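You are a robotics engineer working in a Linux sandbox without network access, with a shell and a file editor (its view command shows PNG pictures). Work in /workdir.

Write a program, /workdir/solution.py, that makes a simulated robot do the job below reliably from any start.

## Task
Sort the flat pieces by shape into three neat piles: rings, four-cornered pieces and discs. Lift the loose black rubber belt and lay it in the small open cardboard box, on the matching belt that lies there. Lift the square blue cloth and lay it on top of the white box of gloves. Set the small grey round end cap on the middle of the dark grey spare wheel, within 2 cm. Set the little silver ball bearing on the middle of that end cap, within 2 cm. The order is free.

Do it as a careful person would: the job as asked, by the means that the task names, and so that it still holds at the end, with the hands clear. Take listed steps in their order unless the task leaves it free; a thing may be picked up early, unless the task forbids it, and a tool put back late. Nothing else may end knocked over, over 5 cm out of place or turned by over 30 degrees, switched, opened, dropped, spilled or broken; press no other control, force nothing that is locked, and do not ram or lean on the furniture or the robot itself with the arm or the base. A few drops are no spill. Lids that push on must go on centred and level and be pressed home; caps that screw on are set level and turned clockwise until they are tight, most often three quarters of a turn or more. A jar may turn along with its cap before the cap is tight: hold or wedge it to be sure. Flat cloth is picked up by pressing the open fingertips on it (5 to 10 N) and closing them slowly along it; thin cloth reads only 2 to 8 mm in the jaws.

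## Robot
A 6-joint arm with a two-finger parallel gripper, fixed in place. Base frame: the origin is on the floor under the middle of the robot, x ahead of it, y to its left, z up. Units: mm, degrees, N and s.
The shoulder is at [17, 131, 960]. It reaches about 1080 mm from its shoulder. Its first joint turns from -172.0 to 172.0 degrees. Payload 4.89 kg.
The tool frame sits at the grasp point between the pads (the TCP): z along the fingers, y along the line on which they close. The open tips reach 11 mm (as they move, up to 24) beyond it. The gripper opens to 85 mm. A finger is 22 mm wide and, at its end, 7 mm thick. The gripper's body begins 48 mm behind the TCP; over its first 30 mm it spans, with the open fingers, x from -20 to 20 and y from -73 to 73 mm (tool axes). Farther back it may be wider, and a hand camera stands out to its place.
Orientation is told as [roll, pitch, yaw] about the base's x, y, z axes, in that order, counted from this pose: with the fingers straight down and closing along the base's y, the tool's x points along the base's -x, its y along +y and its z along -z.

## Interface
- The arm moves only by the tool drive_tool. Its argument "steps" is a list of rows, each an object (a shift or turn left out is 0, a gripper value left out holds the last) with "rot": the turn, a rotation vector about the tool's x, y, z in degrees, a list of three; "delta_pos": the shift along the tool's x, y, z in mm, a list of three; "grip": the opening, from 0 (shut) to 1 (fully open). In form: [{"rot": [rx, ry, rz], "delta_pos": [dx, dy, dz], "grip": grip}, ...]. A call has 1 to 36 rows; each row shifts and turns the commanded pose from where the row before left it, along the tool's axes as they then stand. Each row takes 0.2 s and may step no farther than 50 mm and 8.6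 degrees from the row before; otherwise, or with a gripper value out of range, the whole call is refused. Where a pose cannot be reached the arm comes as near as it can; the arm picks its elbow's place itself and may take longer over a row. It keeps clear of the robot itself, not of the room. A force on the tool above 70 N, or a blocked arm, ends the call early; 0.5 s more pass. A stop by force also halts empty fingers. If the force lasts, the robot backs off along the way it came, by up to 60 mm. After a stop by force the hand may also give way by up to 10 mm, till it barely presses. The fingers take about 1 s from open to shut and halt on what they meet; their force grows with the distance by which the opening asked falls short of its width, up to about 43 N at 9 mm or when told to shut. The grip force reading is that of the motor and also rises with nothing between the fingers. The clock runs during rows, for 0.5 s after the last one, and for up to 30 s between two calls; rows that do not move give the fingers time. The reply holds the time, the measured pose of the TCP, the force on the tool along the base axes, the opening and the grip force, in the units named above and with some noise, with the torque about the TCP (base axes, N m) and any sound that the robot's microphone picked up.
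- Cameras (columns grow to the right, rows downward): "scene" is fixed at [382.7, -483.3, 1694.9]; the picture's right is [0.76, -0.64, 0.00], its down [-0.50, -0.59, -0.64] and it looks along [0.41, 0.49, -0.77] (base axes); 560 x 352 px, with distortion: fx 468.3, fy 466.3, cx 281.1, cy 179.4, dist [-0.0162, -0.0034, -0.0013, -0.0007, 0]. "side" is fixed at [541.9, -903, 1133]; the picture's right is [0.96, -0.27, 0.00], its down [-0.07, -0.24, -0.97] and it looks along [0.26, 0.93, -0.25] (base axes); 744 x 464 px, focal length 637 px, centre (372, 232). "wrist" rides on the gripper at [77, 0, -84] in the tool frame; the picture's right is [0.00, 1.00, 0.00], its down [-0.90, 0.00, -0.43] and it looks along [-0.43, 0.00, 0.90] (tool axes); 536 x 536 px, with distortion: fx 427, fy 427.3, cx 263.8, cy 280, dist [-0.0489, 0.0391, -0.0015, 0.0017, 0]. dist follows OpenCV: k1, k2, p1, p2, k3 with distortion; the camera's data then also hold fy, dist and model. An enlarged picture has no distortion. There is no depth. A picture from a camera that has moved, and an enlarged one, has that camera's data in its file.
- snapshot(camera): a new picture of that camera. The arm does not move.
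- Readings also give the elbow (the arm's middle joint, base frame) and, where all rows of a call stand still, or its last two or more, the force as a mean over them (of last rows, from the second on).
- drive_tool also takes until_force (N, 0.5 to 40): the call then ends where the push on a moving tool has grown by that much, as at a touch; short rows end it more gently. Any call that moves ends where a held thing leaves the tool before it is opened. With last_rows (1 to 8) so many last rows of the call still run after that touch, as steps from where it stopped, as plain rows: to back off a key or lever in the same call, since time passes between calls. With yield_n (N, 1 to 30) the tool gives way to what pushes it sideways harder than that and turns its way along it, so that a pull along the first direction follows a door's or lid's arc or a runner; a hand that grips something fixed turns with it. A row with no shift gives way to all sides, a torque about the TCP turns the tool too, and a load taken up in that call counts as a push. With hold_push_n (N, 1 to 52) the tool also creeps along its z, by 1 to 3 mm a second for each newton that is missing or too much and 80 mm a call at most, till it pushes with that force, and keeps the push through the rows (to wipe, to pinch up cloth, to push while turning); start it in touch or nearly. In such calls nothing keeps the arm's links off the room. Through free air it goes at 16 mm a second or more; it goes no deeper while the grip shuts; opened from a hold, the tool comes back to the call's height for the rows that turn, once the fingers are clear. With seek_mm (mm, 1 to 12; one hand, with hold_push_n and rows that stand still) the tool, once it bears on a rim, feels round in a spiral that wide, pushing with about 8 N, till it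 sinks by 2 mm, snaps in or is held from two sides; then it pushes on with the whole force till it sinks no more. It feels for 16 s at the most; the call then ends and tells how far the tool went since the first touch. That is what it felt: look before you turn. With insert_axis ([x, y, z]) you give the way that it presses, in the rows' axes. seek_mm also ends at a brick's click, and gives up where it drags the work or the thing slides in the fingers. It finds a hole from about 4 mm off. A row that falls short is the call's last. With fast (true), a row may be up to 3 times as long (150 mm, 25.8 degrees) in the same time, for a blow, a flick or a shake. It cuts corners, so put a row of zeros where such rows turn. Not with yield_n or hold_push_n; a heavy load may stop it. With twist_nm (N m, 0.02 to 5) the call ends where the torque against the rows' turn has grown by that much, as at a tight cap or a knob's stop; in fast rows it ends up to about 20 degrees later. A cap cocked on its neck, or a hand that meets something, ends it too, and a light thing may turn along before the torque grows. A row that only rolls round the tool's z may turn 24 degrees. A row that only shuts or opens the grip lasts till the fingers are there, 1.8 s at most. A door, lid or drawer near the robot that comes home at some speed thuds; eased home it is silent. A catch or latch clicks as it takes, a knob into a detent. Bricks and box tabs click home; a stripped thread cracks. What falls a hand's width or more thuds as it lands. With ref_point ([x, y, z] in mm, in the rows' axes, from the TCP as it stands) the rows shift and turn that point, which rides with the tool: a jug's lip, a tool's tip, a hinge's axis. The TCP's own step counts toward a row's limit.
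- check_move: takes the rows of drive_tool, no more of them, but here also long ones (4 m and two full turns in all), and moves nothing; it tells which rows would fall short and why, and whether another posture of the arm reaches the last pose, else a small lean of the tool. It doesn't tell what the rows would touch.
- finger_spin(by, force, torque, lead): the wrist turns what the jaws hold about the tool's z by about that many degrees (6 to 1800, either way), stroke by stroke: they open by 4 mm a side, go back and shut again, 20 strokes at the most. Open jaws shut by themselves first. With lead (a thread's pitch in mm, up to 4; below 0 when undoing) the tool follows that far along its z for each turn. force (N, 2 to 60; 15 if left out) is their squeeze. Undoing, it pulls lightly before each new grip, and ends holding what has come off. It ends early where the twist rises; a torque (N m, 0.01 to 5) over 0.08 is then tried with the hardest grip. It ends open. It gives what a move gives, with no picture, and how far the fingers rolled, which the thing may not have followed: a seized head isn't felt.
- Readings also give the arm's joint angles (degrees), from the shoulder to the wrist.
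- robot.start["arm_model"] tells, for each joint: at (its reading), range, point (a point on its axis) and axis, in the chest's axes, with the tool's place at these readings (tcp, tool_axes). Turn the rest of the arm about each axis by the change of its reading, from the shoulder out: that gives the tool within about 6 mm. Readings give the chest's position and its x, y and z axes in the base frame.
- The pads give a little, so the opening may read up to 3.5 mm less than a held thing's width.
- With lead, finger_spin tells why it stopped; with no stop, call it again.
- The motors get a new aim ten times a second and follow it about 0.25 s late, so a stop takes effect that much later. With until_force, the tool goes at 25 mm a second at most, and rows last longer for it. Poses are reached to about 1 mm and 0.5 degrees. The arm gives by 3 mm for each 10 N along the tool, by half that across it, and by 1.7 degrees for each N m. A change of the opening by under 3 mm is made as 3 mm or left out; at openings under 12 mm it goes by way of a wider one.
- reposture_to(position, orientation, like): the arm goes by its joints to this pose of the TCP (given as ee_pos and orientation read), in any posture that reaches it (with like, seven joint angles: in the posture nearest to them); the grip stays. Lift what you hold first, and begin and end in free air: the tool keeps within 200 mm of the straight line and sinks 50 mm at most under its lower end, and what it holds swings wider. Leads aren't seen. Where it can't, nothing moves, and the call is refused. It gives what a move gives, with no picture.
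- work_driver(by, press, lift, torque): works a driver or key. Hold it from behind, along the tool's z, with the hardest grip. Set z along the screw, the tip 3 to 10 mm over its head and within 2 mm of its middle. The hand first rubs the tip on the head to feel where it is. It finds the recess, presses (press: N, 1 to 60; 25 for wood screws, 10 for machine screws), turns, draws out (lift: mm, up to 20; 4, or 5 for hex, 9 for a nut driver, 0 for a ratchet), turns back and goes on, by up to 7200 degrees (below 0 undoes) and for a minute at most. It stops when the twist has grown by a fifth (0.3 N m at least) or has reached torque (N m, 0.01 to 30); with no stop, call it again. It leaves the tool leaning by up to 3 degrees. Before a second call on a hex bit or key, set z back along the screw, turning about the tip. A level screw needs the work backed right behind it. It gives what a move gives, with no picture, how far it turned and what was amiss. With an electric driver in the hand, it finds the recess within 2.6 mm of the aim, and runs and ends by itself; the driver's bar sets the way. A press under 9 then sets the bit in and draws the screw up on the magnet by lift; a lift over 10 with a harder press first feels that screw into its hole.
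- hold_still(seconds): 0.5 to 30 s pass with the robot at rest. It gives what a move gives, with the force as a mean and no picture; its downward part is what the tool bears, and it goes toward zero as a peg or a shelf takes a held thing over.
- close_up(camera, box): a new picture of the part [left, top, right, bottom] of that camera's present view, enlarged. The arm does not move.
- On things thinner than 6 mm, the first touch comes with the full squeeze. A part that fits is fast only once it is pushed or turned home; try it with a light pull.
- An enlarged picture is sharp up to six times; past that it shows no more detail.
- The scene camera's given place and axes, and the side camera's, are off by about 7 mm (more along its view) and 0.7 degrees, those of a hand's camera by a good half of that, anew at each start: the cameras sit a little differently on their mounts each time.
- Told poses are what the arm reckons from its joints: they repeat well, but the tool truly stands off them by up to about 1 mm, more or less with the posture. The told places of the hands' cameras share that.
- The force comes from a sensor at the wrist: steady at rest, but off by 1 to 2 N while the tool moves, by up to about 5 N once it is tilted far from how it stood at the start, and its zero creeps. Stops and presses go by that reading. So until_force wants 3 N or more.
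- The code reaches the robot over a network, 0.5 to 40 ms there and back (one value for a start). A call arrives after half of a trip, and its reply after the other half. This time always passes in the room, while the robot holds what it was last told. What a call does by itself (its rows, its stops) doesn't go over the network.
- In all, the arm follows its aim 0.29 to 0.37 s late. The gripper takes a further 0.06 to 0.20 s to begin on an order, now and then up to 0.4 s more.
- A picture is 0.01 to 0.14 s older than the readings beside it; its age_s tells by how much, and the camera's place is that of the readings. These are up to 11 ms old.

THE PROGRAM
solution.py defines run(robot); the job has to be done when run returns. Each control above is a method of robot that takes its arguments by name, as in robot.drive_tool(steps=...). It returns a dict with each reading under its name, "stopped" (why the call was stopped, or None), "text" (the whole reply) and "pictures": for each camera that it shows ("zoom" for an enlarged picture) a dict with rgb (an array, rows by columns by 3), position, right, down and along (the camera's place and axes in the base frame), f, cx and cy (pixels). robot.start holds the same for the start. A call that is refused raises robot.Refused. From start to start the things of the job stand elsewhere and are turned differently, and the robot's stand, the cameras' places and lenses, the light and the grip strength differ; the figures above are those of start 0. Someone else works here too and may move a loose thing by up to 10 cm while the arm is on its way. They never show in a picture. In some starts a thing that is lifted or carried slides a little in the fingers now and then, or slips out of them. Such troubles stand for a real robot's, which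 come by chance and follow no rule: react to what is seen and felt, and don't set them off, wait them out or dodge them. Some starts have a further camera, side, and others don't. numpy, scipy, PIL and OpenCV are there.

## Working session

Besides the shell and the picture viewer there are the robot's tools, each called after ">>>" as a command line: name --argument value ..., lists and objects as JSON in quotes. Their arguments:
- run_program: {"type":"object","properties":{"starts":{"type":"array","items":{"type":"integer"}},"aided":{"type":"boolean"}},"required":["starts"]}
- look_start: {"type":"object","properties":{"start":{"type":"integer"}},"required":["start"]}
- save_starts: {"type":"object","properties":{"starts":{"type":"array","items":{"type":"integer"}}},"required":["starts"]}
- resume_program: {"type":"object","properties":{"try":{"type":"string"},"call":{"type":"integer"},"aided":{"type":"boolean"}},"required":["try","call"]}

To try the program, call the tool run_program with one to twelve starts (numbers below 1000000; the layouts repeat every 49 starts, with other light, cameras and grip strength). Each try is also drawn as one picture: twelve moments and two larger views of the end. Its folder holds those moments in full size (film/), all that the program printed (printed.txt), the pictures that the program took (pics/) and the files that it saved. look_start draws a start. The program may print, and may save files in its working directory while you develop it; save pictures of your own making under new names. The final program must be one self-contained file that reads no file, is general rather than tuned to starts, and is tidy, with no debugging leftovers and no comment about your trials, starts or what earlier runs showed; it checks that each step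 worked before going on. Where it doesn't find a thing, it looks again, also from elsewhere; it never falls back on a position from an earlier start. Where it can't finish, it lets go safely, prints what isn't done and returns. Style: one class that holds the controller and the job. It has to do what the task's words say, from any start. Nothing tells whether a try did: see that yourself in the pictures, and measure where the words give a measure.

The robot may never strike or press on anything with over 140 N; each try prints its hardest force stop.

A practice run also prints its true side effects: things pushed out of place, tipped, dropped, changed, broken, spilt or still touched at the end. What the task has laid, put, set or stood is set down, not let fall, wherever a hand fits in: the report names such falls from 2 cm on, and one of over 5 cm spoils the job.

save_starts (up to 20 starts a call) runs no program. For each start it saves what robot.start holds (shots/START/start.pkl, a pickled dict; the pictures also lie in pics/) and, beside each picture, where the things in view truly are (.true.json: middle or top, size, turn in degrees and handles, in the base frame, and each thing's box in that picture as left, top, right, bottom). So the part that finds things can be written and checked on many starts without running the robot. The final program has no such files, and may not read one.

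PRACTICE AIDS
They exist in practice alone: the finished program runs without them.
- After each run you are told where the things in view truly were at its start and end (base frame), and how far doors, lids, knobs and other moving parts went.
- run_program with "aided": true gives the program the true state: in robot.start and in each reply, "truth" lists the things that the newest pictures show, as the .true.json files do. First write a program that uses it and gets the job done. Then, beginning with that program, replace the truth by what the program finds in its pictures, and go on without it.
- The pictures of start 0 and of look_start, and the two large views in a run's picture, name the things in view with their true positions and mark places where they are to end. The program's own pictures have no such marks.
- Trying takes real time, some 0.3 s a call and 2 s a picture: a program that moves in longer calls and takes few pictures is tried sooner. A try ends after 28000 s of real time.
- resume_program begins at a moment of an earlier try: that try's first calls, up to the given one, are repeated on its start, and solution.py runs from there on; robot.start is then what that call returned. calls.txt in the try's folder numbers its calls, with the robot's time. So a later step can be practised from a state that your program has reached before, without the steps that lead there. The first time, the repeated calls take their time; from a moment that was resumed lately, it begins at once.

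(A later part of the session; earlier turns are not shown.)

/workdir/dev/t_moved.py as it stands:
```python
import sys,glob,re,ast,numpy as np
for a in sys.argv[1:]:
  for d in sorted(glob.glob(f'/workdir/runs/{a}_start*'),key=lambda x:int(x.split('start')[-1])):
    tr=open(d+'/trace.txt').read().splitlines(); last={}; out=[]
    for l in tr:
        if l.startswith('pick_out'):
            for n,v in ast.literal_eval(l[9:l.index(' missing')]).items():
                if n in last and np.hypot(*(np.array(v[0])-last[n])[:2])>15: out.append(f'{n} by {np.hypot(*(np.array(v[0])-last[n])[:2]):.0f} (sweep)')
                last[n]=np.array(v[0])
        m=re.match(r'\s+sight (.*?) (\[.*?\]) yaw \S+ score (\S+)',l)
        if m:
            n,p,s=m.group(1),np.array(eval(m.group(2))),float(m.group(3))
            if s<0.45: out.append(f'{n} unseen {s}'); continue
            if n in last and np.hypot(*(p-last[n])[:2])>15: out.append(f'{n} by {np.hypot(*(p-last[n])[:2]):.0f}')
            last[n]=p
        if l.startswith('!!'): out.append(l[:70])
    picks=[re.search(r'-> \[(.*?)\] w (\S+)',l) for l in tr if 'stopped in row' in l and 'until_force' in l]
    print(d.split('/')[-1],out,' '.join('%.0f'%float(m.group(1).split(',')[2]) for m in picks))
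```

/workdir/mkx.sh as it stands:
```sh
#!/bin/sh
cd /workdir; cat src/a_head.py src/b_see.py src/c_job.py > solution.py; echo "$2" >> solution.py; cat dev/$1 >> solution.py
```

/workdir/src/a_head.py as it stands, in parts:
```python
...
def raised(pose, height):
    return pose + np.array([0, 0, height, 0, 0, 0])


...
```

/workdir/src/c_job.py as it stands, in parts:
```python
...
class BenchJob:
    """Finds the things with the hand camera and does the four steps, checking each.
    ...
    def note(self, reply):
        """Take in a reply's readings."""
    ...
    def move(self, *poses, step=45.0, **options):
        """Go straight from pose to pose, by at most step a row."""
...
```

>>> run_program --starts '[15,16,17,19,1000,2001,30003,400007]'

```text
start 15: the program ran to its end; ended at 174 s after 98 calls; force stops 0; side effects: none; picture: runs/023_start15/film.png
truly, at the start (base frame, mm): roll end cap middle [731.0, 270.0, 788.0], turned -71.0 degrees; spare wheel middle [779.0, 76.0, 791.0], turned -168.0 degrees; ball bearing middle [636.0, 246.0, 783.0], turned -22.0 degrees; new belt middle [875.0, 450.0, 786.0]; belt box middle [593.0, 473.0, 796.0], turned -92.0 degrees; microfibre cloth middle [682.0, -152.0, 783.0], its own corners [[562.0, -40.0, 783.0], [569.0, -264.0, 784.0], [795.0, -259.0, 783.0], [788.0, -35.0, 784.0]], 100% lying open; box of nitrile gloves middle [915.0, -88.0, 813.0], turned -5.0 degrees; boxed belt middle [593.0, 473.0, 790.0]; belt box lid middle [711.0, 469.0, 845.0], turned to 150.0 degrees (shut 0.0, open 150.0)
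truly, at the end (base frame, mm): roll end cap middle [778.0, 76.0, 811.0], turned -84.0 degrees; spare wheel middle [779.0, 76.0, 791.0], turned -168.0 degrees; ball bearing middle [779.0, 76.0, 822.0], turned -6.0 degrees; new belt middle [592.0, 476.0, 804.0]; belt box middle [593.0, 473.0, 796.0], turned -92.0 degrees; microfibre cloth middle [910.0, -85.0, 855.0], its own corners [[935.0, -73.0, 849.0], [801.0, -9.0, 848.0], [799.0, -77.0, 849.0], [932.0, -131.0, 849.0]], 57% lying open; box of nitrile gloves middle [915.0, -88.0, 813.0], turned -5.0 degrees; drill clutch ring middle [1002.0, -306.0, 978.0], turned to 60.0 degrees (shut 0.0, open 120.0); drill chuck middle [1031.0, -293.0, 978.0], turned to 0.0 degrees (shut 0.0, open 360.0); drill trigger middle [973.0, -320.0, 934.0], slid to -0.0 (shut 0.0, open 8.0); brown cordless drill middle [936.0, -337.0, 916.0], turned 25.0 degrees; sole plate screw middle [1062.0, 44.0, 828.0], turned -90.0 degrees; sole plate screw middle [1120.0, 53.0, 852.0], turned -90.0 degrees; brown-band battery middle [955.0, -328.0, 811.0], turned 25.0 degrees; black pen torch middle [1136.0, -150.0, 791.0], turned -90.0 degrees
truly, parts that move: belt box lid turns from 0 (shut) to 150 (open) degrees: 150 at the start, 150 to 150 on the way, 150 at the end; worn bristle barrel turns from 0 (shut) to 360 (open) degrees: -0 at the start, -0 to -0 on the way, -0 at the end; white height cam turns from 0 (shut) to 180 (open) degrees: 0 at the start, 0 to 0 on the way, 0 at the end; west vacuum wheel turns from 0 (shut) to 360 (open) degrees: -0 at the start, -0 to -0 on the way, -0 at the end; drill clutch ring turns from 0 (shut) to 120 (open) degrees: 60 at the start, 60 to 60 on the way, 60 at the end; drill chuck turns from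 0 (shut) to 360 (open) degrees: 0 at the start, 0 to 0 on the way, 0 at the end; yellow direction slider slides from -5 (shut) to 5 (open) mm: 0 at the start, 0 to 0 on the way, 0 at the end; drill trigger slides from 0 (shut) to 8 (open) mm: -0 at the start, -0 to -0 on the way, -0 at the end
All four steps are done and checked.
174s 30 pictures

start 16: the program ran to its end; ended at 175 s after 98 calls; force stops 0; side effects: none; picture: runs/023_start16/film.png
truly, at the start (base frame, mm): roll end cap middle [669.0, -7.0, 788.0], turned -60.0 degrees; spare wheel middle [915.0, 82.0, 791.0], turned 171.0 degrees; ball bearing middle [613.0, 122.0, 783.0], turned -62.0 degrees; new belt middle [825.0, 400.0, 786.0]; belt box middle [606.0, 345.0, 796.0], turned -55.0 degrees; microfibre cloth middle [632.0, -202.0, 783.0], its own corners [[512.0, -90.0, 783.0], [518.0, -314.0, 784.0], [745.0, -309.0, 783.0], [738.0, -85.0, 784.0]], 100% lying open; box of nitrile gloves middle [875.0, -180.0, 813.0], turned 99.0 degrees; brown cordless drill middle [886.0, -387.0, 916.0], turned 25.0 degrees; yellow direction slider middle [909.0, -376.0, 951.0], slid to 0.0 (shut -5.0, open 5.0)
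truly, at the end (base frame, mm): roll end cap middle [914.0, 81.0, 811.0], turned -84.0 degrees; spare wheel middle [915.0, 82.0, 791.0], turned 171.0 degrees; ball bearing middle [915.0, 81.0, 822.0], turned -63.0 degrees; new belt middle [610.0, 341.0, 803.0]; belt box middle [606.0, 345.0, 796.0], turned -55.0 degrees; microfibre cloth middle [874.0, -181.0, 851.0], its own corners [[894.0, -148.0, 849.0], [776.0, -158.0, 804.0], [784.0, -193.0, 814.0], [909.0, -200.0, 849.0]], 50% lying open; box of nitrile gloves middle [875.0, -180.0, 813.0], turned 99.0 degrees; drill clutch ring middle [952.0, -356.0, 978.0], turned to 60.0 degrees (shut 0.0, open 120.0); drill chuck middle [981.0, -343.0, 978.0], turned to 0.0 degrees (shut 0.0, open 360.0); yellow direction slider middle [909.0, -376.0, 951.0], slid to 0.0 (shut -5.0, open 5.0); brown cordless drill middle [886.0, -387.0, 916.0], turned 25.0 degrees; sole plate screw middle [1012.0, -6.0, 828.0], turned -90.0 degrees; brown-band battery middle [905.0, -378.0, 811.0], turned 25.0 degrees; sole plate screw middle [1070.0, 3.0, 852.0], turned -90.0 degrees; black pen torch middle [1086.0, -200.0, 791.0], turned -90.0 degrees
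truly, parts that move: yellow direction slider slides from -5 (shut) to 5 (open) mm: 0 at the start, 0 to 0 on the way, 0 at the end; drill clutch ring turns from 0 (shut) to 120 (open) degrees: 60 at the start, 60 to 60 on the way, 60 at the end; drill trigger slides from 0 (shut) to 8 (open) mm: -0 at the start, -0 to -0 on the way, -0 at the end; belt box lid turns from 0 (shut) to 150 (open) degrees: 150 at the start, 150 to 150 on the way, 150 at the end; worn bristle barrel turns from 0 (shut) to 360 (open) degrees: -0 at the start, -0 to -0 on the way, -0 at the end; white height cam turns from 0 (shut) to 180 (open) degrees: 0 at the start, 0 to 0 on the way, 0 at the end; west vacuum wheel turns from 0 (shut) to 360 (open) degrees: -0 at the start, -0 to -0 on the way, -0 at the end; east vacuum wheel turns from 0 (shut) to 360 (open) degrees: 0 at the start, 0 to 0 on the way, 0 at the end
All four steps are done and checked.
175s 30 pictures

start 17: the program ran to its end; ended at 174 s after 98 calls; force stops 0; side effects: none; picture: runs/023_start17/film.png
truly, at the start (base frame, mm): roll end cap middle [726.0, 291.0, 788.0], turned 17.0 degrees; spare wheel middle [887.0, 204.0, 791.0], turned -87.0 degrees; ball bearing middle [796.0, 169.0, 783.0], turned -109.0 degrees; new belt middle [875.0, 350.0, 786.0]; belt box middle [656.0, 440.0, 796.0], turned 45.0 degrees; microfibre cloth middle [682.0, -252.0, 783.0], its own corners [[562.0, -140.0, 783.0], [568.0, -364.0, 784.0], [795.0, -359.0, 783.0], [788.0, -135.0, 784.0]], 100% lying open; box of nitrile gloves middle [940.0, -143.0, 813.0], turned -92.0 degrees; belt box lid middle [572.0, 523.0, 845.0], turned to 150.0 degrees (shut 0.0, open 150.0); boxed belt middle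 [656.0, 440.0, 790.0]
truly, at the end (base frame, mm): roll end cap middle [886.0, 203.0, 811.0], turned 14.0 degrees; spare wheel middle [887.0, 204.0, 791.0], turned -87.0 degrees; ball bearing middle [886.0, 204.0, 822.0], turned -109.0 degrees; new belt middle [656.0, 443.0, 804.0]; belt box middle [656.0, 440.0, 796.0], turned 45.0 degrees; microfibre cloth middle [944.0, -144.0, 847.0], its own corners [[965.0, -117.0, 849.0], [860.0, -36.0, 812.0], [853.0, -256.0, 826.0], [983.0, -134.0, 849.0]], 67% lying open; box of nitrile gloves middle [940.0, -143.0, 813.0], turned -92.0 degrees; drill clutch ring middle [1002.0, -406.0, 978.0], turned to 60.0 degrees (shut 0.0, open 120.0); drill chuck middle [1031.0, -393.0, 978.0], turned to 0.0 degrees (shut 0.0, open 360.0); sole plate screw middle [1062.0, -56.0, 828.0], turned -90.0 degrees; brown cordless drill middle [936.0, -437.0, 916.0], turned 25.0 degrees; sole plate screw middle [1120.0, -47.0, 852.0], turned -90.0 degrees; worn bristle barrel middle [1086.0, 91.0, 820.0], turned to -0.0 degrees (shut 0.0, open 360.0); black pen torch middle [1136.0, -250.0, 791.0], turned -90.0 degrees; brown-band battery middle [955.0, -428.0, 811.0], turned 25.0 degrees; black sole plate middle [1162.0, 100.0, 861.0], turned -90.0 degrees
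truly, parts that move: belt box lid turns from 0 (shut) to 150 (open) degrees: 150 at the start, 150 to 150 on the way, 150 at the end; worn bristle barrel turns from 0 (shut) to 360 (open) degrees: -0 at the start, -0 to -0 on the way, -0 at the end; new bristle barrel turns from 0 (shut) to 360 (open) degrees: 0 at the start, 0 to 0 on the way, 0 at the end; white height cam turns from 0 (shut) to 180 (open) degrees: 0 at the start, 0 to 0 on the way, 0 at the end; west vacuum wheel turns from 0 (shut) to 360 (open) degrees: -0 at the start, -0 to -0 on the way, -0 at the end; drill clutch ring turns from 0 (shut) to 120 (open) degrees: 60 at the start, 60 to 60 on the way, 60 at the end; drill chuck turns from 0 (shut) to 360 (open) degrees: 0 at the start, 0 to 0 on the way, 0 at the end; yellow direction slider slides from -5 (shut) to 5 (open) mm: 0 at the start, 0 to 0 on the way, 0 at the end
All four steps are done and checked.
174s 30 pictures

start 19: the program ran to its end; ended at 178 s after 98 calls; force stops 0; side effects: none; picture: runs/023_start19/film.png
truly, at the start (base frame, mm): roll end cap middle [700.0, 182.0, 788.0], turned 160.0 degrees; spare wheel middle [878.0, 182.0, 791.0], turned 109.0 degrees; ball bearing middle [781.0, 17.0, 783.0], turned 83.0 degrees; new belt middle [875.0, 400.0, 786.0]; belt box middle [673.0, 323.0, 796.0], turned -6.0 degrees; microfibre cloth middle [682.0, -202.0, 783.0], its own corners [[562.0, -90.0, 783.0], [568.0, -314.0, 784.0], [795.0, -309.0, 783.0], [788.0, -85.0, 784.0]], 100% lying open; box of nitrile gloves middle [939.0, -197.0, 813.0], turned 6.0 degrees; boxed belt middle [673.0, 323.0, 790.0]; belt box lid middle [686.0, 441.0, 845.0], turned to 150.0 degrees (shut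 0.0, open 150.0)
truly, at the end (base frame, mm): roll end cap middle [876.0, 181.0, 811.0], turned -168.0 degrees; spare wheel middle [878.0, 182.0, 791.0], turned 109.0 degrees; ball bearing middle [877.0, 181.0, 822.0], turned 70.0 degrees; new belt middle [676.0, 321.0, 804.0]; belt box middle [673.0, 323.0, 796.0], turned -6.0 degrees; microfibre cloth middle [946.0, -193.0, 843.0], its own corners [[970.0, -163.0, 849.0], [852.0, -142.0, 783.0], [844.0, -289.0, 825.0], [975.0, -219.0, 849.0]], 67% lying open; box of nitrile gloves middle [939.0, -197.0, 813.0], turned 6.0 degrees; drill clutch ring middle [1002.0, -356.0, 978.0], turned to 60.0 degrees (shut 0.0, open 120.0); yellow direction slider middle [959.0, -376.0, 951.0], slid to 0.0 (shut -5.0, open 5.0); drill chuck middle [1031.0, -343.0, 978.0], turned to 0.0 degrees (shut 0.0, open 360.0); brown cordless drill middle [936.0, -387.0, 916.0], turned 25.0 degrees; drill trigger middle [973.0, -370.0, 934.0], slid to -0.0 (shut 0.0, open 8.0); brown-band battery middle [955.0, -378.0, 811.0], turned 25.0 degrees; sole plate screw middle [1062.0, -6.0, 828.0], turned -90.0 degrees; sole plate screw middle [1120.0, 3.0, 852.0], turned -90.0 degrees; black pen torch middle [1136.0, -200.0, 791.0], turned -90.0 degrees
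truly, parts that move: belt box lid turns from 0 (shut) to 150 (open) degrees: 150 at the start, 150 to 150 on the way, 150 at the end; worn bristle barrel turns from 0 (shut) to 360 (open) degrees: -0 at the start, -0 to -0 on the way, -0 at the end; white height cam turns from 0 (shut) to 180 (open) degrees: 0 at the start, 0 to 0 on the way, 0 at the end; west vacuum wheel turns from 0 (shut) to 360 (open) degrees: -0 at the start, -0 to -0 on the way, -0 at the end; east vacuum wheel turns from 0 (shut) to 360 (open) degrees: 0 at the start, 0 to 0 on the way, 0 at the end; drill trigger slides from 0 (shut) to 8 (open) mm: -0 at the start, -0 to -0 on the way, -0 at the end; drill clutch ring turns from 0 (shut) to 120 (open) degrees: 60 at the start, 60 to 60 on the way, 60 at the end; drill chuck turns from 0 (shut) to 360 (open) degrees: 0 at the start, 0 to 0 on the way, 0 at the end
All four steps are done and checked.
178s 30 pictures

start 1000: the program ran to its end; ended at 179 s after 98 calls; force stops 0; side effects: none; picture: runs/023_start1000/film.png
truly, at the start (base frame, mm): roll end cap middle [582.0, 81.0, 788.0], turned -153.0 degrees; spare wheel middle [758.0, 189.0, 791.0], turned 65.0 degrees; ball bearing middle [740.0, 47.0, 783.0], turned -91.0 degrees; new belt middle [825.0, 450.0, 786.0]; belt box middle [577.0, 702.0, 796.0], turned -152.0 degrees; microfibre cloth middle [632.0, -152.0, 783.0], its own corners [[512.0, -40.0, 783.0], [519.0, -264.0, 784.0], [745.0, -259.0, 783.0], [738.0, -35.0, 784.0]], 100% lying open; box of nitrile gloves middle [866.0, -111.0, 813.0], turned 56.0 degrees
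truly, at the end (base frame, mm): roll end cap middle [756.0, 189.0, 811.0], turned -165.0 degrees; spare wheel middle [758.0, 189.0, 791.0], turned 65.0 degrees; ball bearing middle [757.0, 190.0, 822.0], turned -98.0 degrees; new belt middle [574.0, 704.0, 804.0]; belt box middle [577.0, 702.0, 796.0], turned -152.0 degrees; microfibre cloth middle [864.0, -111.0, 855.0], its own corners [[861.0, -87.0, 849.0], [750.0, -179.0, 851.0], [796.0, -196.0, 849.0], [907.0, -94.0, 849.0]], 54% lying open; box of nitrile gloves middle [866.0, -111.0, 813.0], turned 56.0 degrees; drill clutch ring middle [952.0, -306.0, 978.0], turned to 60.0 degrees (shut 0.0, open 120.0); drill chuck middle [981.0, -292.0, 978.0], turned to 0.0 degrees (shut 0.0, open 360.0); yellow direction slider middle [909.0, -326.0, 951.0], slid to 0.0 (shut -5.0, open 5.0); drill trigger middle [923.0, -319.0, 934.0], slid to -0.0 (shut 0.0, open 8.0); brown cordless drill middle [886.0, -336.0, 916.0], turned 25.0 degrees; brown-band battery middle [905.0, -327.0, 811.0], turned 25.0 degrees; black pen torch middle [1086.0, -150.0, 791.0], turned -90.0 degrees
truly, parts that move: belt box lid turns from 0 (shut) to 150 (open) degrees: 150 at the start, 150 to 150 on the way, 150 at the end; drill trigger slides from 0 (shut) to 8 (open) mm: -0 at the start, -0 to -0 on the way, -0 at the end; drill clutch ring turns from 0 (shut) to 120 (open) degrees: 60 at the start, 60 to 60 on the way, 60 at the end; yellow direction slider slides from -5 (shut) to 5 (open) mm: 0 at the start, 0 to 0 on the way, 0 at the end; worn bristle barrel turns from 0 (shut) to 360 (open) degrees: -0 at the start, -0 to -0 on the way, -0 at the end; white height cam turns from 0 (shut) to 180 (open) degrees: 0 at the start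, 0 to 0 on the way, 0 at the end; drill chuck turns from 0 (shut) to 360 (open) degrees: 0 at the start, 0 to 0 on the way, 0 at the end; new bristle barrel turns from 0 (shut) to 360 (open) degrees: 0 at the start, 0 to 0 on the way, 0 at the end
All four steps are done and checked.
179s 30 pictures

start 2001: the program ran to its end; ended at 177 s after 98 calls; force stops 0; side effects: none; picture: runs/023_start2001/film.png
truly, at the start (base frame, mm): roll end cap middle [566.0, 426.0, 788.0], turned -18.0 degrees; spare wheel middle [906.0, 181.0, 791.0], turned 11.0 degrees; ball bearing middle [649.0, 267.0, 783.0], turned 34.0 degrees; new belt middle [875.0, 400.0, 786.0]; belt box middle [708.0, 489.0, 796.0], turned -28.0 degrees; microfibre cloth middle [682.0, -202.0, 783.0], its own corners [[562.0, -90.0, 783.0], [568.0, -314.0, 784.0], [795.0, -309.0, 783.0], [788.0, -85.0, 784.0]], 100% lying open; box of nitrile gloves middle [920.0, -67.0, 813.0], turned -79.0 degrees; boxed belt middle [708.0, 489.0, 790.0]
truly, at the end (base frame, mm): roll end cap middle [905.0, 181.0, 811.0], turned -78.0 degrees; spare wheel middle [906.0, 181.0, 791.0], turned 11.0 degrees; ball bearing middle [906.0, 180.0, 822.0], turned 34.0 degrees; new belt middle [709.0, 486.0, 804.0]; belt box middle [708.0, 489.0, 796.0], turned -28.0 degrees; microfibre cloth middle [920.0, -61.0, 849.0], its own corners [[939.0, -42.0, 849.0], [823.0, 5.0, 806.0], [824.0, -115.0, 824.0], [957.0, -85.0, 849.0]], 60% lying open; box of nitrile gloves middle [920.0, -67.0, 813.0], turned -79.0 degrees; sole plate screw middle [1062.0, -6.0, 828.0], turned -90.0 degrees; drill clutch ring middle [1002.0, -356.0, 978.0], turned to 60.0 degrees (shut 0.0, open 120.0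); drill chuck middle [1031.0, -343.0, 978.0], turned to 0.0 degrees (shut 0.0, open 360.0); drill trigger middle [973.0, -370.0, 934.0], slid to -0.0 (shut 0.0, open 8.0); sole plate screw middle [1120.0, 3.0, 852.0], turned -90.0 degrees; brown cordless drill middle [936.0, -387.0, 916.0], turned 25.0 degrees; worn bristle barrel middle [1086.0, 141.0, 820.0], turned to -0.0 degrees (shut 0.0, open 360.0); black pen torch middle [1136.0, -200.0, 791.0], turned -90.0 degrees; sole plate screw middle [1120.0, 188.0, 851.0], turned -90.0 degrees
truly, parts that move: belt box lid turns from 0 (shut) to 150 (open) degrees: 150 at the start, 150 to 150 on the way, 150 at the end; worn bristle barrel turns from 0 (shut) to 360 (open) degrees: -0 at the start, -0 to -0 on the way, -0 at the end; white height cam turns from 0 (shut) to 180 (open) degrees: 0 at the start, 0 to 0 on the way, 0 at the end; west vacuum wheel turns from 0 (shut) to 360 (open) degrees: -0 at the start, -0 to -0 on the way, -0 at the end; east vacuum wheel turns from 0 (shut) to 360 (open) degrees: 0 at the start, 0 to 0 on the way, 0 at the end; drill clutch ring turns from 0 (shut) to 120 (open) degrees: 60 at the start, 60 to 60 on the way, 60 at the end; drill chuck turns from 0 (shut) to 360 (open) degrees: 0 at the start, 0 to 0 on the way, 0 at the end; yellow direction slider slides from -5 (shut) to 5 (open) mm: 0 at the start, 0 to 0 on the way, 0 at the end
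All four steps are done and checked.
177s 30 pictures

start 30003: the program ran to its end; ended at 175 s after 98 calls; force stops 0; side effects: none; picture: runs/023_start30003/film.png
truly, at the start (base frame, mm): roll end cap middle [731.0, 270.0, 788.0], turned -71.0 degrees; spare wheel middle [779.0, 76.0, 791.0], turned -168.0 degrees; ball bearing middle [636.0, 246.0, 783.0], turned -22.0 degrees; new belt middle [875.0, 450.0, 786.0]; belt box middle [593.0, 473.0, 796.0], turned -92.0 degrees; microfibre cloth middle [682.0, -152.0, 783.0], its own corners [[562.0, -40.0, 783.0], [569.0, -264.0, 784.0], [795.0, -259.0, 783.0], [788.0, -35.0, 784.0]], 100% lying open; box of nitrile gloves middle [915.0, -88.0, 813.0], turned -5.0 degrees
truly, at the end (base frame, mm): roll end cap middle [777.0, 76.0, 811.0], turned -84.0 degrees; spare wheel middle [779.0, 76.0, 791.0], turned -168.0 degrees; ball bearing middle [778.0, 76.0, 822.0], turned -30.0 degrees; new belt middle [588.0, 473.0, 804.0]; belt box middle [593.0, 473.0, 796.0], turned -92.0 degrees; microfibre cloth middle [911.0, -87.0, 855.0], its own corners [[936.0, -74.0, 849.0], [803.0, -10.0, 849.0], [800.0, -78.0, 849.0], [933.0, -136.0, 850.0]], 58% lying open; box of nitrile gloves middle [915.0, -88.0, 813.0], turned -5.0 degrees; drill clutch ring middle [1002.0, -306.0, 978.0], turned to 60.0 degrees (shut 0.0, open 120.0); drill chuck middle [1031.0, -292.0, 978.0], turned to 0.0 degrees (shut 0.0, open 360.0); yellow direction slider middle [959.0, -326.0, 951.0], slid to 0.0 (shut -5.0, open 5.0); drill trigger middle [973.0, -319.0, 934.0], slid to -0.0 (shut 0.0, open 8.0); brown cordless drill middle [936.0, -336.0, 916.0], turned 25.0 degrees; sole plate screw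 middle [1062.0, 44.0, 828.0], turned -90.0 degrees; brown-band battery middle [955.0, -327.0, 811.0], turned 25.0 degrees; black pen torch middle [1136.0, -150.0, 791.0], turned -90.0 degrees
truly, parts that move: belt box lid turns from 0 (shut) to 150 (open) degrees: 150 at the start, 150 to 150 on the way, 150 at the end; worn bristle barrel turns from 0 (shut) to 360 (open) degrees: -0 at the start, -0 to -0 on the way, -0 at the end; white height cam turns from 0 (shut) to 180 (open) degrees: 0 at the start, 0 to 0 on the way, 0 at the end; west vacuum wheel turns from 0 (shut) to 360 (open) degrees: -0 at the start, -0 to -0 on the way, -0 at the end; yellow direction slider slides from -5 (shut) to 5 (open) mm: 0 at the start, 0 to 0 on the way, 0 at the end; drill clutch ring turns from 0 (shut) to 120 (open) degrees: 60 at the start, 60 to 60 on the way, 60 at the end; drill chuck turns from 0 (shut) to 360 (open) degrees: 0 at the start, 0 to 0 on the way, 0 at the end; drill trigger slides from 0 (shut) to 8 (open) mm: -0 at the start, -0 to -0 on the way, -0 at the end
All four steps are done and checked.
175s 30 pictures

start 400007: the program ran to its end; ended at 1532 s after 1062 calls; force stops 0; side effects: boxed belt on the floor; belt box was pushed out of place; belt box lid was changed; belt box was dropped, not set down; picture: runs/023_start400007/film.png
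truly, at the start (base frame, mm): roll end cap middle [582.0, 81.0, 788.0], turned -153.0 degrees; spare wheel middle [758.0, 189.0, 791.0], turned 65.0 degrees; ball bearing middle [740.0, 47.0, 783.0], turned -91.0 degrees; new belt middle [825.0, 450.0, 786.0]; belt box middle [577.0, 702.0, 796.0], turned -152.0 degrees; microfibre cloth middle [632.0, -152.0, 783.0], its own corners [[512.0, -40.0, 783.0], [519.0, -264.0, 784.0], [745.0, -259.0, 783.0], [738.0, -35.0, 784.0]], 100% lying open; box of nitrile gloves middle [866.0, -111.0, 813.0], turned 56.0 degrees
truly, at the end (base frame, mm): roll end cap middle [756.0, 190.0, 811.0], turned -165.0 degrees; spare wheel middle [758.0, 189.0, 791.0], turned 65.0 degrees; ball bearing middle [755.0, 190.0, 822.0], turned -97.0 degrees; new belt middle [780.0, 492.0, 786.0]; belt box middle [403.0, 824.0, 28.0], turned -109.0 degrees; microfibre cloth middle [866.0, -113.0, 854.0], its own corners [[866.0, -77.0, 849.0], [753.0, -181.0, 848.0], [852.0, -238.0, 848.0], [895.0, -99.0, 849.0]], 62% lying open; box of nitrile gloves middle [866.0, -111.0, 813.0], turned 56.0 degrees; drill clutch ring middle [952.0, -306.0, 978.0], turned to 60.0 degrees (shut 0.0, open 120.0); drill chuck middle [981.0, -292.0, 978.0], turned to 0.0 degrees (shut 0.0, open 360.0); yellow direction slider middle [909.0, -326.0, 951.0], slid to 0.0 (shut -5.0, open 5.0); drill trigger middle [923.0, -319.0, 934.0], slid to -0.0 (shut 0.0, open 8.0); brown cordless drill middle [886.0, -336.0, 916.0], turned 25.0 degrees; brown-band battery middle [905.0, -327.0, 811.0], turned 25.0 degrees; black pen torch middle [1086.0, -150.0, 791.0], turned -90.0 degrees
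truly, parts that move: yellow direction slider slides from -5 (shut) to 5 (open) mm: 0 at the start, 0 to 0 on the way, 0 at the end; drill trigger slides from 0 (shut) to 8 (open) mm: -0 at the start, -0 to -0 on the way, -0 at the end; drill clutch ring turns from 0 (shut) to 120 (open) degrees: 60 at the start, 60 to 60 on the way, 60 at the end; belt box lid turns from 0 (shut) to 150 (open) degrees: 150 at the start, 45.8 to 150 on the way, 98.8 at the end; worn bristle barrel turns from 0 (shut) to 360 (open) degrees: -0 at the start, -0 to -0 on the way, -0 at the end; white height cam turns from 0 (shut) to 180 (open) degrees: 0 at the start, 0 to 0 on the way, 0 at the end; new bristle barrel turns from 0 (shut) to 360 (open) degrees: 0 at the start, 0 to 0 on the way, 0 at the end; west vacuum wheel turns from 0 (shut) to 360 (open) degrees: -0 at the start, -0 to -0 on the way, -0 at the end
elt: the belt box can't be found
317s search belt box
missing ['belt box']
missing ['belt box']
missing ['belt box']
missing ['belt box']
383s box_belt: the belt box can't be found
390s search belt box
missing ['belt box']
missing ['belt box']
missing ['belt box']
missing ['belt box']
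451s box_belt: the belt box can't be found
458s search belt box
missing ['belt box']
missing ['belt box']
missing ['belt box']
missing ['belt box']
519s box_belt: the belt box can't be found
612s search belt box
missing ['belt box']
missing ['belt box']
missing ['belt box']
missing ['belt box']
678s check_belt: the belt box can't be found
692s search belt box
missing ['belt box']
missing ['belt box']
missing ['belt box']
missing ['belt box']
753s box_belt: the belt box can't be found
759s search belt box
missing ['belt box']
missing ['belt box']
missing ['belt box']
missing ['belt box']
823s box_belt: the belt box can't be found
831s search belt box
missing ['belt box']
missing ['belt box']
missing ['belt box']
missing ['belt box']
892s box_belt: the belt box can't be found
898s search belt box
missing ['belt box']
missing ['belt box']
missing ['belt box']
missing ['belt box']
959s box_belt: the belt box can't be found
966s search belt box
missing ['belt box']
missing ['belt box']
missing ['belt box']
missing ['belt box']
1025s box_belt: the belt box can't be found
1031s search belt box
missing ['belt box']
missing ['belt box']
missing ['belt box']
missing ['belt box']
1095s check_belt: the belt box can't be found
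1108s search belt box
missing ['belt box']
missing ['belt box']
missing ['belt box']
missing ['belt box']
1170s box_belt: the belt box can't be found
1176s search belt box
missing ['belt box']
missing ['belt box']
missing ['belt box']
missing ['belt box']
1237s box_belt: the belt box can't be found
1243s search belt box
missing ['belt box']
missing ['belt box']
missing ['belt box']
missing ['belt box']
1307s box_belt: the belt box can't be found
1315s search belt box
missing ['belt box']
missing ['belt box']
missing ['belt box']
missing ['belt box']
1379s box_belt: the belt box can't be found
1386s search belt box
missing ['belt box']
missing ['belt box']
missing ['belt box']
missing ['belt box']
1451s box_belt: the belt box can't be found
1458s search belt box
missing ['belt box']
missing ['belt box']
missing ['belt box']
missing ['belt box']
1523s check_belt: the belt box can't be found
Not done: belt into its box (the belt box can't be found).
1532s 495 pictures
```

```bash
cd /workdir && python -c "print([s%49 for s in (1000,2001,30003,400007)])"; python dev/t_moved.py 023
```

```text
[20, 41, 15, 20]
023_start15 [] 779 798 777 812 778 818 783
023_start16 [] 780 799 778 808 779 819 784
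023_start17 [] 779 798 777 806 778 818 783
023_start19 [] 780 799 778 808 779 818 784
023_start1000 [] 779 799 777 807 778 818 783
023_start2001 [] 778 797 776 806 778 818 782
023_start30003 [] 780 798 778 807 779 819 783
023_start400007 ["!! box_belt the belt doesn't go down into the box", 'belt unseen 0.42', 'belt unseen 0.35', 'belt unseen 0.38', 'belt unseen 0.4', 'belt by 24 (sweep)', 'belt unseen 0.42', 'belt unseen 0.38', 'belt unseen 0.38', 'belt unseen 0.41', 'belt box unseen 0.13', 'belt box unseen 0.07', 'belt box unseen 0.05', 'belt box unseen 0.27', "!! box_belt the belt box can't be found", 'belt box unseen 0.08', 'belt box unseen 0.12', 'belt box unseen 0.02', 'belt box unseen 0.26', "!! box_belt the belt box can't be found", 'belt box unseen 0.08', 'belt box unseen 0.12', 'belt box unseen 0.03', 'belt box unseen 0.26', "!! box_belt the belt box can't be found", 'belt box unseen 0.08', 'belt box unseen 0.11', 'belt box unseen 0.03', 'belt box unseen 0.26', "!! box_belt the belt box can't be found", 'belt box unseen 0.08', 'belt box unseen 0.11', 'belt box unseen 0.02', 'belt box unseen 0.26', "!! check_belt the belt box can't be found", 'belt box unseen 0.08', 'belt box unseen 0.12', 'belt box unseen 0.03', 'belt box unseen 0.26', "!! box_belt the belt box can't be found", 'belt box unseen 0.08', 'belt box unseen 0.11', 'belt box unseen 0.02', 'belt box unseen 0.26', "!! box_belt the belt box can't be found", 'belt box unseen 0.08', 'belt box unseen 0.12', 'belt box unseen 0.02', 'belt box unseen 0.27', "!! box_belt the belt box can't be found", 'belt box unseen 0.08', 'belt box unseen 0.12', 'belt box unseen 0.02', 'belt box unseen 0.26', "!! box_belt the belt box can't be found", 'belt box unseen 0.08', 'belt box unseen 0.12', 'belt box unseen 0.02', 'belt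 box unseen 0.26', "!! box_belt the belt box can't be found", 'belt box unseen 0.08', 'belt box unseen 0.12', 'belt box unseen 0.02', 'belt box unseen 0.27', "!! check_belt the belt box can't be found", 'belt box unseen 0.08', 'belt box unseen 0.12', 'belt box unseen 0.02', 'belt box unseen 0.26', "!! box_belt the belt box can't be found", 'belt box unseen 0.08', 'belt box unseen 0.12', 'belt box unseen 0.02', 'belt box unseen 0.26', "!! box_belt the belt box can't be found", 'belt box unseen 0.08', 'belt box unseen 0.11', 'belt box unseen 0.03', 'belt box unseen 0.26', "!! box_belt the belt box can't be found", 'belt box unseen 0.08', 'belt box unseen 0.11', 'belt box unseen 0.02', 'belt box unseen 0.26', "!! box_belt the belt box can't be found", 'belt box unseen 0.08', 'belt box unseen 0.11', 'belt box unseen 0.02', 'belt box unseen 0.26', "!! box_belt the belt box can't be found", 'belt box unseen 0.08', 'belt box unseen 0.12', 'belt box unseen 0.02', 'belt box unseen 0.26', "!! check_belt the belt box can't be found"] 778 846 780 766 788 776 806 778 814 782
```

```bash
cd /workdir && sed -n '/^pick_out/,/belt box can/p' runs/023_start400007/trace.txt | cut -c1-200 | grep -v "^ *[0-9.]* picture" | head -75; python dev/rp.py 023_start400007:8,9,10,11,12,20,21,22,23,24
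```

```text
pick_out {'belt box': ([575.0, 702.0, 779.0], 298, 0.73), 'glove box': ([864.0, -109.0, 779.0], 56, 0.89), 'wheel': ([756.0, 188.0, 779.0], 0, 1.0), 'belt': ([824.0, 449.0, 779.0], 0, 0.98), 'cap': ([
>> box_belt
    57.6 drive 15  -> [555.3, 675.5, 940.4, 53.9, 0.2, 0.2] w 85.2 F [0.1, -0.7, -0.1]  
         sight belt box [575.8, 702.1, 778.9] yaw 298 score 0.86
    60.8 drive 8  -> [786.7, 486.0, 864.2, 44.9, 0.0, -0.1] w 26.4 F [0.5, -0.1, 0.0]  
         sight belt [822.9, 449.8, 778.9] yaw 0 score 0.95
    62.4 drive 2  -> [784.8, 487.7, 814.3, 44.9, -0.0, -0.2] w 26.4 F [0.7, -0.2, 0.1]  
    64.3 drive 6 {'until_force': 3.5} -> [784.7, 487.5, 786.7, 44.9, 0.0, 0.4] w 26.4 F [0.5, -0.4, 0.6]  
    66.5 drive 11 {'until_force': 3.5} -> [784.9, 487.2, 778.3, 44.9, 0.0, -0.1] w 26.4 F [0.7, -0.4, 1.1] stopped in row 8: the force on the tool changed by as much as was asked; the commanded pose n
    67.4 drive 1  -> [785.5, 487.9, 779.8, 44.9, 0.0, -0.1] w 26.4 F [0.2, -0.2, 0.4]  
    69.8 drive 1  -> [785.0, 488.8, 779.9, 45.4, 0.0, -0.2] w 2.1 F [0.4, -0.4, 0.0]  
    70.9 drive 2  -> [784.8, 488.7, 794.5, 45.4, -0.1, -0.1] w 2.1 F [0.8, -0.5, -0.1]  
    76.2 drive 23  -> [546.5, 711.6, 905.7, 72.9, 0.2, 0.2] w 2.1 F [1.3, -0.5, 0.0]  
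         sight belt box [575.9, 702.1, 778.9] yaw 298 score 0.66
    77.6 drive 2  -> [546.4, 711.2, 874.6, 72.8, -0.0, -0.3] w 2.1 F [0.6, -0.2, 0.7]  
    79.8 drive 13 {'until_force': 8} -> [545.9, 711.5, 846.4, 72.8, -0.4, -0.6] w 2.1 F [0.2, 0.1, 3.2] stopped in row 8: the force on the tool changed by as much as was asked; the commanded pose now 
!! box_belt the belt doesn't go down into the box
>> let_go
    85.3 drive 24  -> [784.6, 489.7, 835.1, 45.6, -0.2, 0.3] w 2.1 F [1.0, -0.2, 0.3]  
    88.0 drive 10 {'until_force': 3.5} -> [785.2, 489.3, 787.9, 45.6, -0.2, 0.3] w 2.1 F [0.8, -0.2, -0.1]  
    90.3 drive 9 {'until_force': 3.5} -> [785.3, 488.8, 779.7, 45.3, 0.3, -0.1] w 2.1 F [0.9, -0.4, 0.8] stopped in row 9: the force on the tool changed by as much as was asked; the commanded pose now
    91.6 drive 1  -> [785.3, 488.9, 779.7, 45.3, 0.3, -0.1] w 14.1 F [1.0, -0.2, 0.2]  
    92.9 drive 3  -> [785.2, 489.0, 824.7, 45.3, 0.4, -0.1] w 14.1 F [0.8, -0.2, 0.3]  
>> box_belt
    95.4 drive 9  -> [556.0, 676.1, 937.9, 53.7, -0.2, -0.4] w 85.2 F [0.8, -0.1, -0.1]  
         sight belt box [577.0, 700.3, 778.9] yaw 118 score 0.66
    98.7 drive 8  -> [784.8, 487.3, 862.1, 44.9, -0.0, 0.2] w 26.1 F [0.7, -0.7, 0.9]  
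         sight belt [809.0, 467.4, 778.9] yaw 0 score 0.42
search belt
   100.7 drive 5  -> [769.9, 418.0, 1009.5, 30.6, -0.2, -0.1] w 85.2 F [1.1, 0.0, 0.0]  
         sight belt [819.5, 478.5, 778.9] yaw 0 score 0.35
   103.7 drive 11  -> [836.2, 379.0, 948.8, 100.4, 10.1, -0.2] w 85.2 F [0.2, 0.1, 0.6]  
         sight belt [829.4, 467.2, 778.9] yaw 0 score 0.38
   108.2 drive 18  -> [766.4, 495.7, 949.2, -39.5, 10.1, 0.0] w 85.2 F [1.2, -0.3, 0.5]  
         sight belt [820.4, 475.5, 778.9] yaw 0 score 0.40
   112.0 drive 15  -> [414.7, 420.3, 1130.5, 50.1, 0.1, 0.0] w 85.2 F [0.6, -0.2, 0.2]  
   113.8 drive 5  -> [526.4, 291.4, 1130.3, 32.1, -0.2, 0.2] w 85.2 F [0.0, -0.4, 0.2]  
   115.5 drive 5  -> [593.1, 133.2, 1130.6, 14.2, 0.2, 0.1] w 85.2 F [0.6, -0.1, 0.2]  
   117.2 drive 5  -> [607.5, -38.2, 1130.8, -4.4, -0.0, 0.1] w 85.2 F [0.6, -0.5, 0.3]  
   119.1 drive 5  -> [570.7, -205.5, 1130.8, -21.9, -0.0, -0.1] w 85.2 F [0.6, -0.3, 0.0]  
pick_out {} missing ['belt']
   123.8 drive 12  -> [634.5, -232.3, 1089.9, 48.1, 11.7, -0.1] w 85.2 F [0.5, 0.5, 1.3]  
   125.7 drive 6  -> [678.6, -42.9, 1090.4, 66.0, 11.7, -0.2] w 85.2 F [0.2, 0.0, 0.8]  
   127.7 drive 6  -> [661.1, 150.0, 1091.3, 84.2, 12.4, -0.0] w 85.2 F [0.3, 0.0, 1.0]  
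   129.6 drive 6  -> [586.2, 329.4, 1090.4, 101.6, 12.0, -0.2] w 85.2 F [0.1, 0.1, 0.9]  
   131.6 drive 6  -> [457.6, 474.0, 1090.3, 120.0, 12.0, 0.3] w 85.2 F [0.5, -0.3, 0.7]  
pick_out {} missing ['belt']
   137.2 drive 19  -> [458.8, 475.2, 1091.3, -20.0, 12.0, 0.3] w 85.2 F [1.2, 0.1, 0.8]  
   139.1 drive 6  -> [586.3, 328.7, 1090.1, -37.7, 11.9, -0.4] w 85.2 F [1.0, 0.6, 0.4]  
   141.1 drive 6  -> [661.4, 150.6, 1089.7, -55.9, 12.0, 0.3] w 85.2 F [1.3, -0.4, 0.6]  
   143.0 drive 6  -> [677.0, -43.4, 1090.3, -74.2, 11.8, 0.1] w 85.2 F [1.1, -0.2, -0.2]  
   144.9 drive 6  -> [634.8, -231.8, 1091.6, -92.0, 12.2, -0.2] w 85.2 F [0.5, -0.1, -0.2]  
pick_out {} missing ['belt']
   149.6 drive 13  -> [764.4, -284.9, 1090.3, -21.8, -8.8, -0.3] w 85.2 F [0.0, 0.1, 0.4]  
   151.7 drive 7  -> [818.8, -52.7, 1090.4, -4.2, -9.2, -0.0] w 85.2 F [0.3, -0.1, -0.5]  
   153.8 drive 7  -> [797.5, 184.3, 1090.1, 14.0, -8.8, -0.5] w 85.2 F [0.0, -0.2, 0.0]  
   156.0 drive 7  -> [704.7, 403.3, 1091.2, 31.9, -9.0, 0.2] w 85.2 F [0.4, -0.7, -0.2]  
   158.1 drive 7  -> [548.3, 582.2, 1089.9, 49.8, -8.8, -0.5] w 85.2 F [0.7, -0.3, -0.4]  
pick_out {'belt': ([807.0, 468.0, 779.0], 0, 0.66)} missing []
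   162.3 drive 8  -> [768.5, 505.8, 862.5, 45.2, -0.4, 0.3] w 26.4 F [0.7, -0.1, 0.7]  
         sight belt [810.0, 467.1, 778.9] yaw 0 score 0.42
search belt
   164.1 drive 5  -> [754.4, 435.0, 1008.7, 32.2, 0.2, 0.2] w 85.2 F [0.7, -0.3, 0.9]  
         sight belt [819.5, 478.0, 778.9] yaw 0 score 0.38
   166.9 drive 10  -> [821.9, 396.8, 949.4, 101.7, 10.0, -0.1] w 85.2 F [0.3, 0.6, 0.8]  
         sight belt [829.6, 467.4, 778.9] yaw 0 score 0.38
   171.3 drive 18  -> [750.0, 511.8, 948.2, -37.7, 10.1, -0.0] w 85.2 F [1.0, -0.6, 0.4]  
         sight belt [820.9, 474.9, 778.9] yaw 0 score 0.41
   175.2 drive 15  -> [413.9, 422.7, 1131.5, 49.9, -0.1, 0.0] w 85.2 F [1.1, -0.2, 0.6]  
   176.9 drive 5  -> [526.5, 291.1, 1129.6, 31.8, 0.0, 0.2] w 85.2 F [0.8, -0.3, 0.4]  
   178.7 drive 5  -> [594.6, 133.9, 1130.5, 14.2, 0.1, -0.1] w 85.2 F [0.4, 0.0, 0.5]  
   180.4 drive 5  -> [609.1, -38.4, 1130.4, -4.0, -0.1, 0.2] w 85.2 F [1.1, 0.3, 0.1]  
   182.1 drive 5  -> [569.3, -205.9, 1131.6, -22.1, 0.1, -0.0] w 85.2 F [0.9, -0.1, -0.2]  
pick_out {} missing ['belt']
   186.4 drive 12  -> [635.0, -231.6, 1089.8, 48.3, 11.6, -0.1] w 85.2 F [0.7, 0.2, 0.9]  
```

View /workdir/v/m1.png

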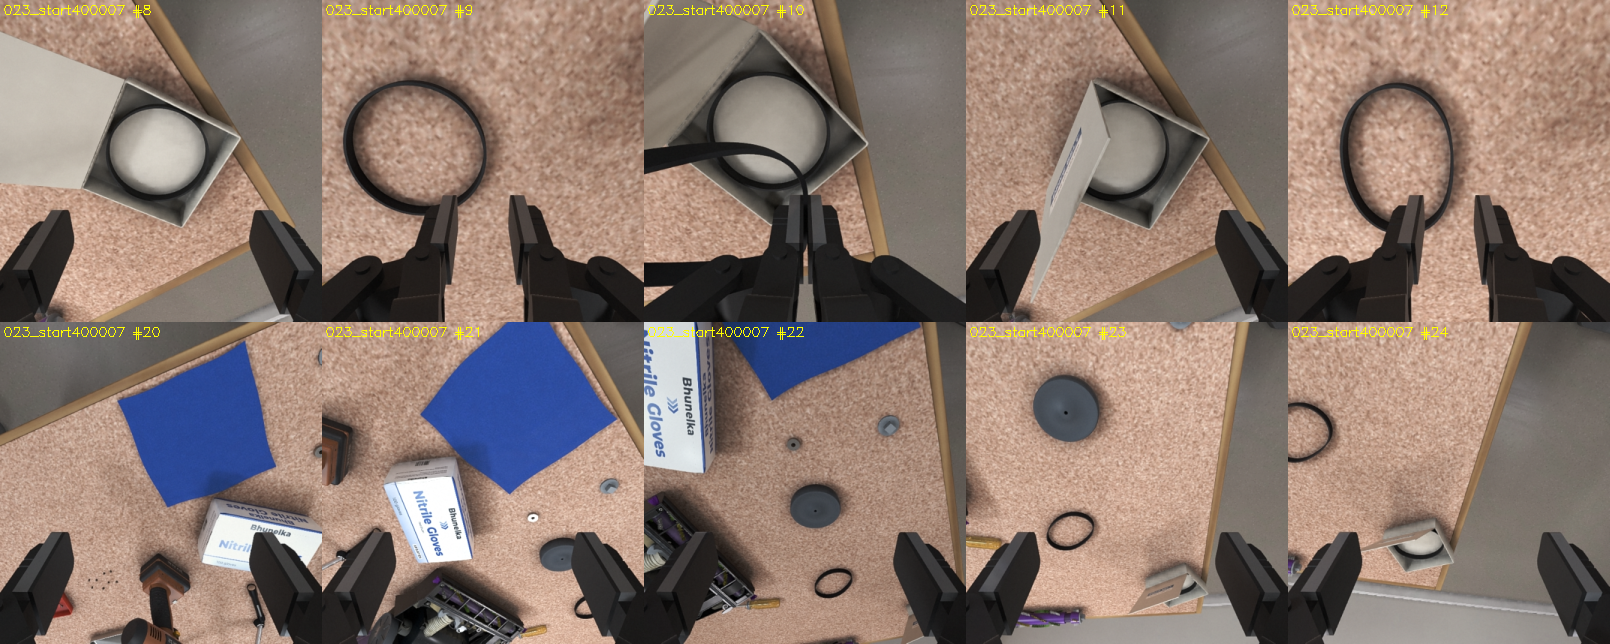

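```bash
cd /workdir && sed -n 24,34p runs/023_start400007/calls.txt | cut -c1-120; cat > dev/x_rep.py <<'EOF'


def run(robot):
    job=BenchJob.__new__(BenchJob); job.robot=robot; job.things={}; job.held=None; job.opening=0.; job.note(robot.start); job.in_reach=lambda p:p
    print(job.pose.round(), list(robot.start))
    a=job.pose.copy(); b=np.array([546.5,711.6,951,72.9,0,0]); a[2]=951
    ims=[]
    def rep():
        r=robot.snapshot(camera='wrist'); T={o['name']:o for o in r['truth']}; t=T.get('new belt')
        ims.append(cv2.resize(r['pictures']['wrist']['rgb'][...,::-1],None,fx=.5,fy=.5))
        print(job.pose.round()[:4],job.width,t and ((t['centre']-job.pose[:3]).round(),(np.array(t['corners'])-job.pose[:3]).round().tolist()))
    rep()
    job.move(a,step=25); rep()
    for s in (.33,.66,1): job.move(a+(b-a)*s,step=25); rep()
    job.move(raised(b,-45),step=25); rep()
    cv2.imwrite('end.png',np.hstack(ims))
EOF
./mkx.sh x_rep.py ""
```

```text
24 67.4 s drive_tool
25 69.8 s drive_tool
26 70.9 s drive_tool
27 76.2 s drive_tool
28 76.3 s snapshot
29 77.6 s drive_tool
30 79.8 s drive_tool
31 85.3 s drive_tool
32 88.0 s drive_tool
33 90.3 s drive_tool
34 91.6 s drive_tool
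```

>>> resume_program --try "023_start400007" --call 26 --aided true

```text
start 400007: the program ran to its end; ended at 79 s after 11 calls; force stops 0; side effects: new belt is still touched; picture: runs/024_start400007/film.png
truly, at the start (base frame, mm): roll end cap middle [582.0, 81.0, 788.0], turned -153.0 degrees; spare wheel middle [758.0, 189.0, 791.0], turned 65.0 degrees; ball bearing middle [740.0, 47.0, 783.0], turned -91.0 degrees; new belt middle [825.0, 450.0, 786.0]; belt box middle [577.0, 702.0, 796.0], turned -152.0 degrees; microfibre cloth middle [632.0, -152.0, 783.0], its own corners [[512.0, -40.0, 783.0], [519.0, -264.0, 784.0], [745.0, -259.0, 783.0], [738.0, -35.0, 784.0]], 100% lying open; box of nitrile gloves middle [866.0, -111.0, 813.0], turned 56.0 degrees
truly, at the end (base frame, mm): roll end cap middle [582.0, 81.0, 788.0], turned -153.0 degrees; spare wheel middle [758.0, 189.0, 791.0], turned 65.0 degrees; ball bearing middle [740.0, 47.0, 783.0], turned -91.0 degrees; new belt middle [587.0, 699.0, 883.0]; belt box middle [577.0, 702.0, 796.0], turned -152.0 degrees; microfibre cloth middle [632.0, -152.0, 783.0], its own corners [[512.0, -40.0, 783.0], [519.0, -264.0, 784.0], [745.0, -259.0, 783.0], [738.0, -35.0, 784.0]], 100% lying open; box of nitrile gloves middle [866.0, -111.0, 813.0], turned 56.0 degrees; boxed belt middle [577.0, 702.0, 790.0]; belt box lid middle [633.0, 597.0, 845.0], turned to 150.0 degrees (shut 0.0, open 150.0)
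truly, parts that move: yellow direction slider slides from -5 (shut) to 5 (open) mm: 0 at the start, 0 to 0 on the way, 0 at the end; drill trigger slides from 0 (shut) to 8 (open) mm: -0 at the start, -0 to -0 on the way, -0 at the end; drill clutch ring turns from 0 (shut) to 120 (open) degrees: 60 at the start, 60 to 60 on the way, 60 at the end; belt box lid turns from 0 (shut) to 150 (open) degrees: 150 at the start, 150 to 150 on the way, 150 at the end; worn bristle barrel turns from 0 (shut) to 360 (open) degrees: -0 at the start, -0 to -0 on the way, -0 at the end; white height cam turns from 0 (shut) to 180 (open) degrees: 0 at the start, 0 to 0 on the way, 0 at the end; new bristle barrel turns from 0 (shut) to 360 (open) degrees: 0 at the start, 0 to 0 on the way, 0 at the end
[785. 489. 794.  45.  -0.  -0.] ['stopped', 'text', 'time_s', 'ee_pos', 'orientation', 'wrist_force', 'torque', 'grip_width', 'gripper_force', 'joint angles', 'elbow', "joints allow a turn about the tool's z of", 'chest position', 'chest axes', 'truth', 'pictures', 'arm_model']
[785. 489. 794.  45.] 2.1 (array([ 38., -37.,  -0.]), [[93.0, -42.0, -0.0], [31.0, 20.0, -0.0], [-18.0, -33.0, -0.0], [46.0, -92.0, -0.0]])
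[784. 488. 951.  45.] 2.1 (array([ 25., -18., -27.]), [[73.0, 3.0, -43.0], [45.0, 34.0, -8.0], [-28.0, -39.0, -4.0], [6.0, -65.0, -37.0]])
[707. 564. 952.  54.] 2.1 (array([ 34., -21., -23.]), [[83.0, -7.0, -42.0], [34.0, 33.0, -4.0], [-18.0, -39.0, -2.0], [37.0, -71.0, -38.0]])
[628. 636. 951.  63.] 2.1 (array([ 33., -12., -27.]), [[75.0, 16.0, -46.0], [30.0, 42.0, -7.0], [-13.0, -41.0, -2.0], [39.0, -61.0, -42.0]])
[546. 711. 951.  73.] 2.1 (array([ 38.,  -8., -24.]), [[79.0, 22.0, -45.0], [25.0, 45.0, -7.0], [-5.0, -42.0, -2.0], [53.0, -55.0, -37.0]])
[547. 712. 906.  73.] 2.1 (array([ 39., -13., -23.]), [[82.0, 12.0, -43.0], [19.0, 37.0, -4.0], [-6.0, -43.0, -2.0], [60.0, -59.0, -41.0]])
```

```bash
cd /workdir && cat > solution.py <<'EOF'
import cv2, numpy as np
def run(robot):
    ims=[]
    for cam in robot.start['pictures'].keys() or ['scene','wrist']:
        r=robot.snapshot(camera=cam); print(cam,[o for o in r['truth'] if 'new belt' in o['name'] or 'lid' in o['name']])
    for cam in ('scene','side'):
        try: r=robot.snapshot(camera=cam)
        except robot.Refused: continue
        im=r['pictures'][cam]['rgb'][...,::-1]; ims.append(cv2.resize(im,(744,464)))
    cv2.imwrite('end.png',np.hstack(ims))
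EOF
```

```text
(no output)
```

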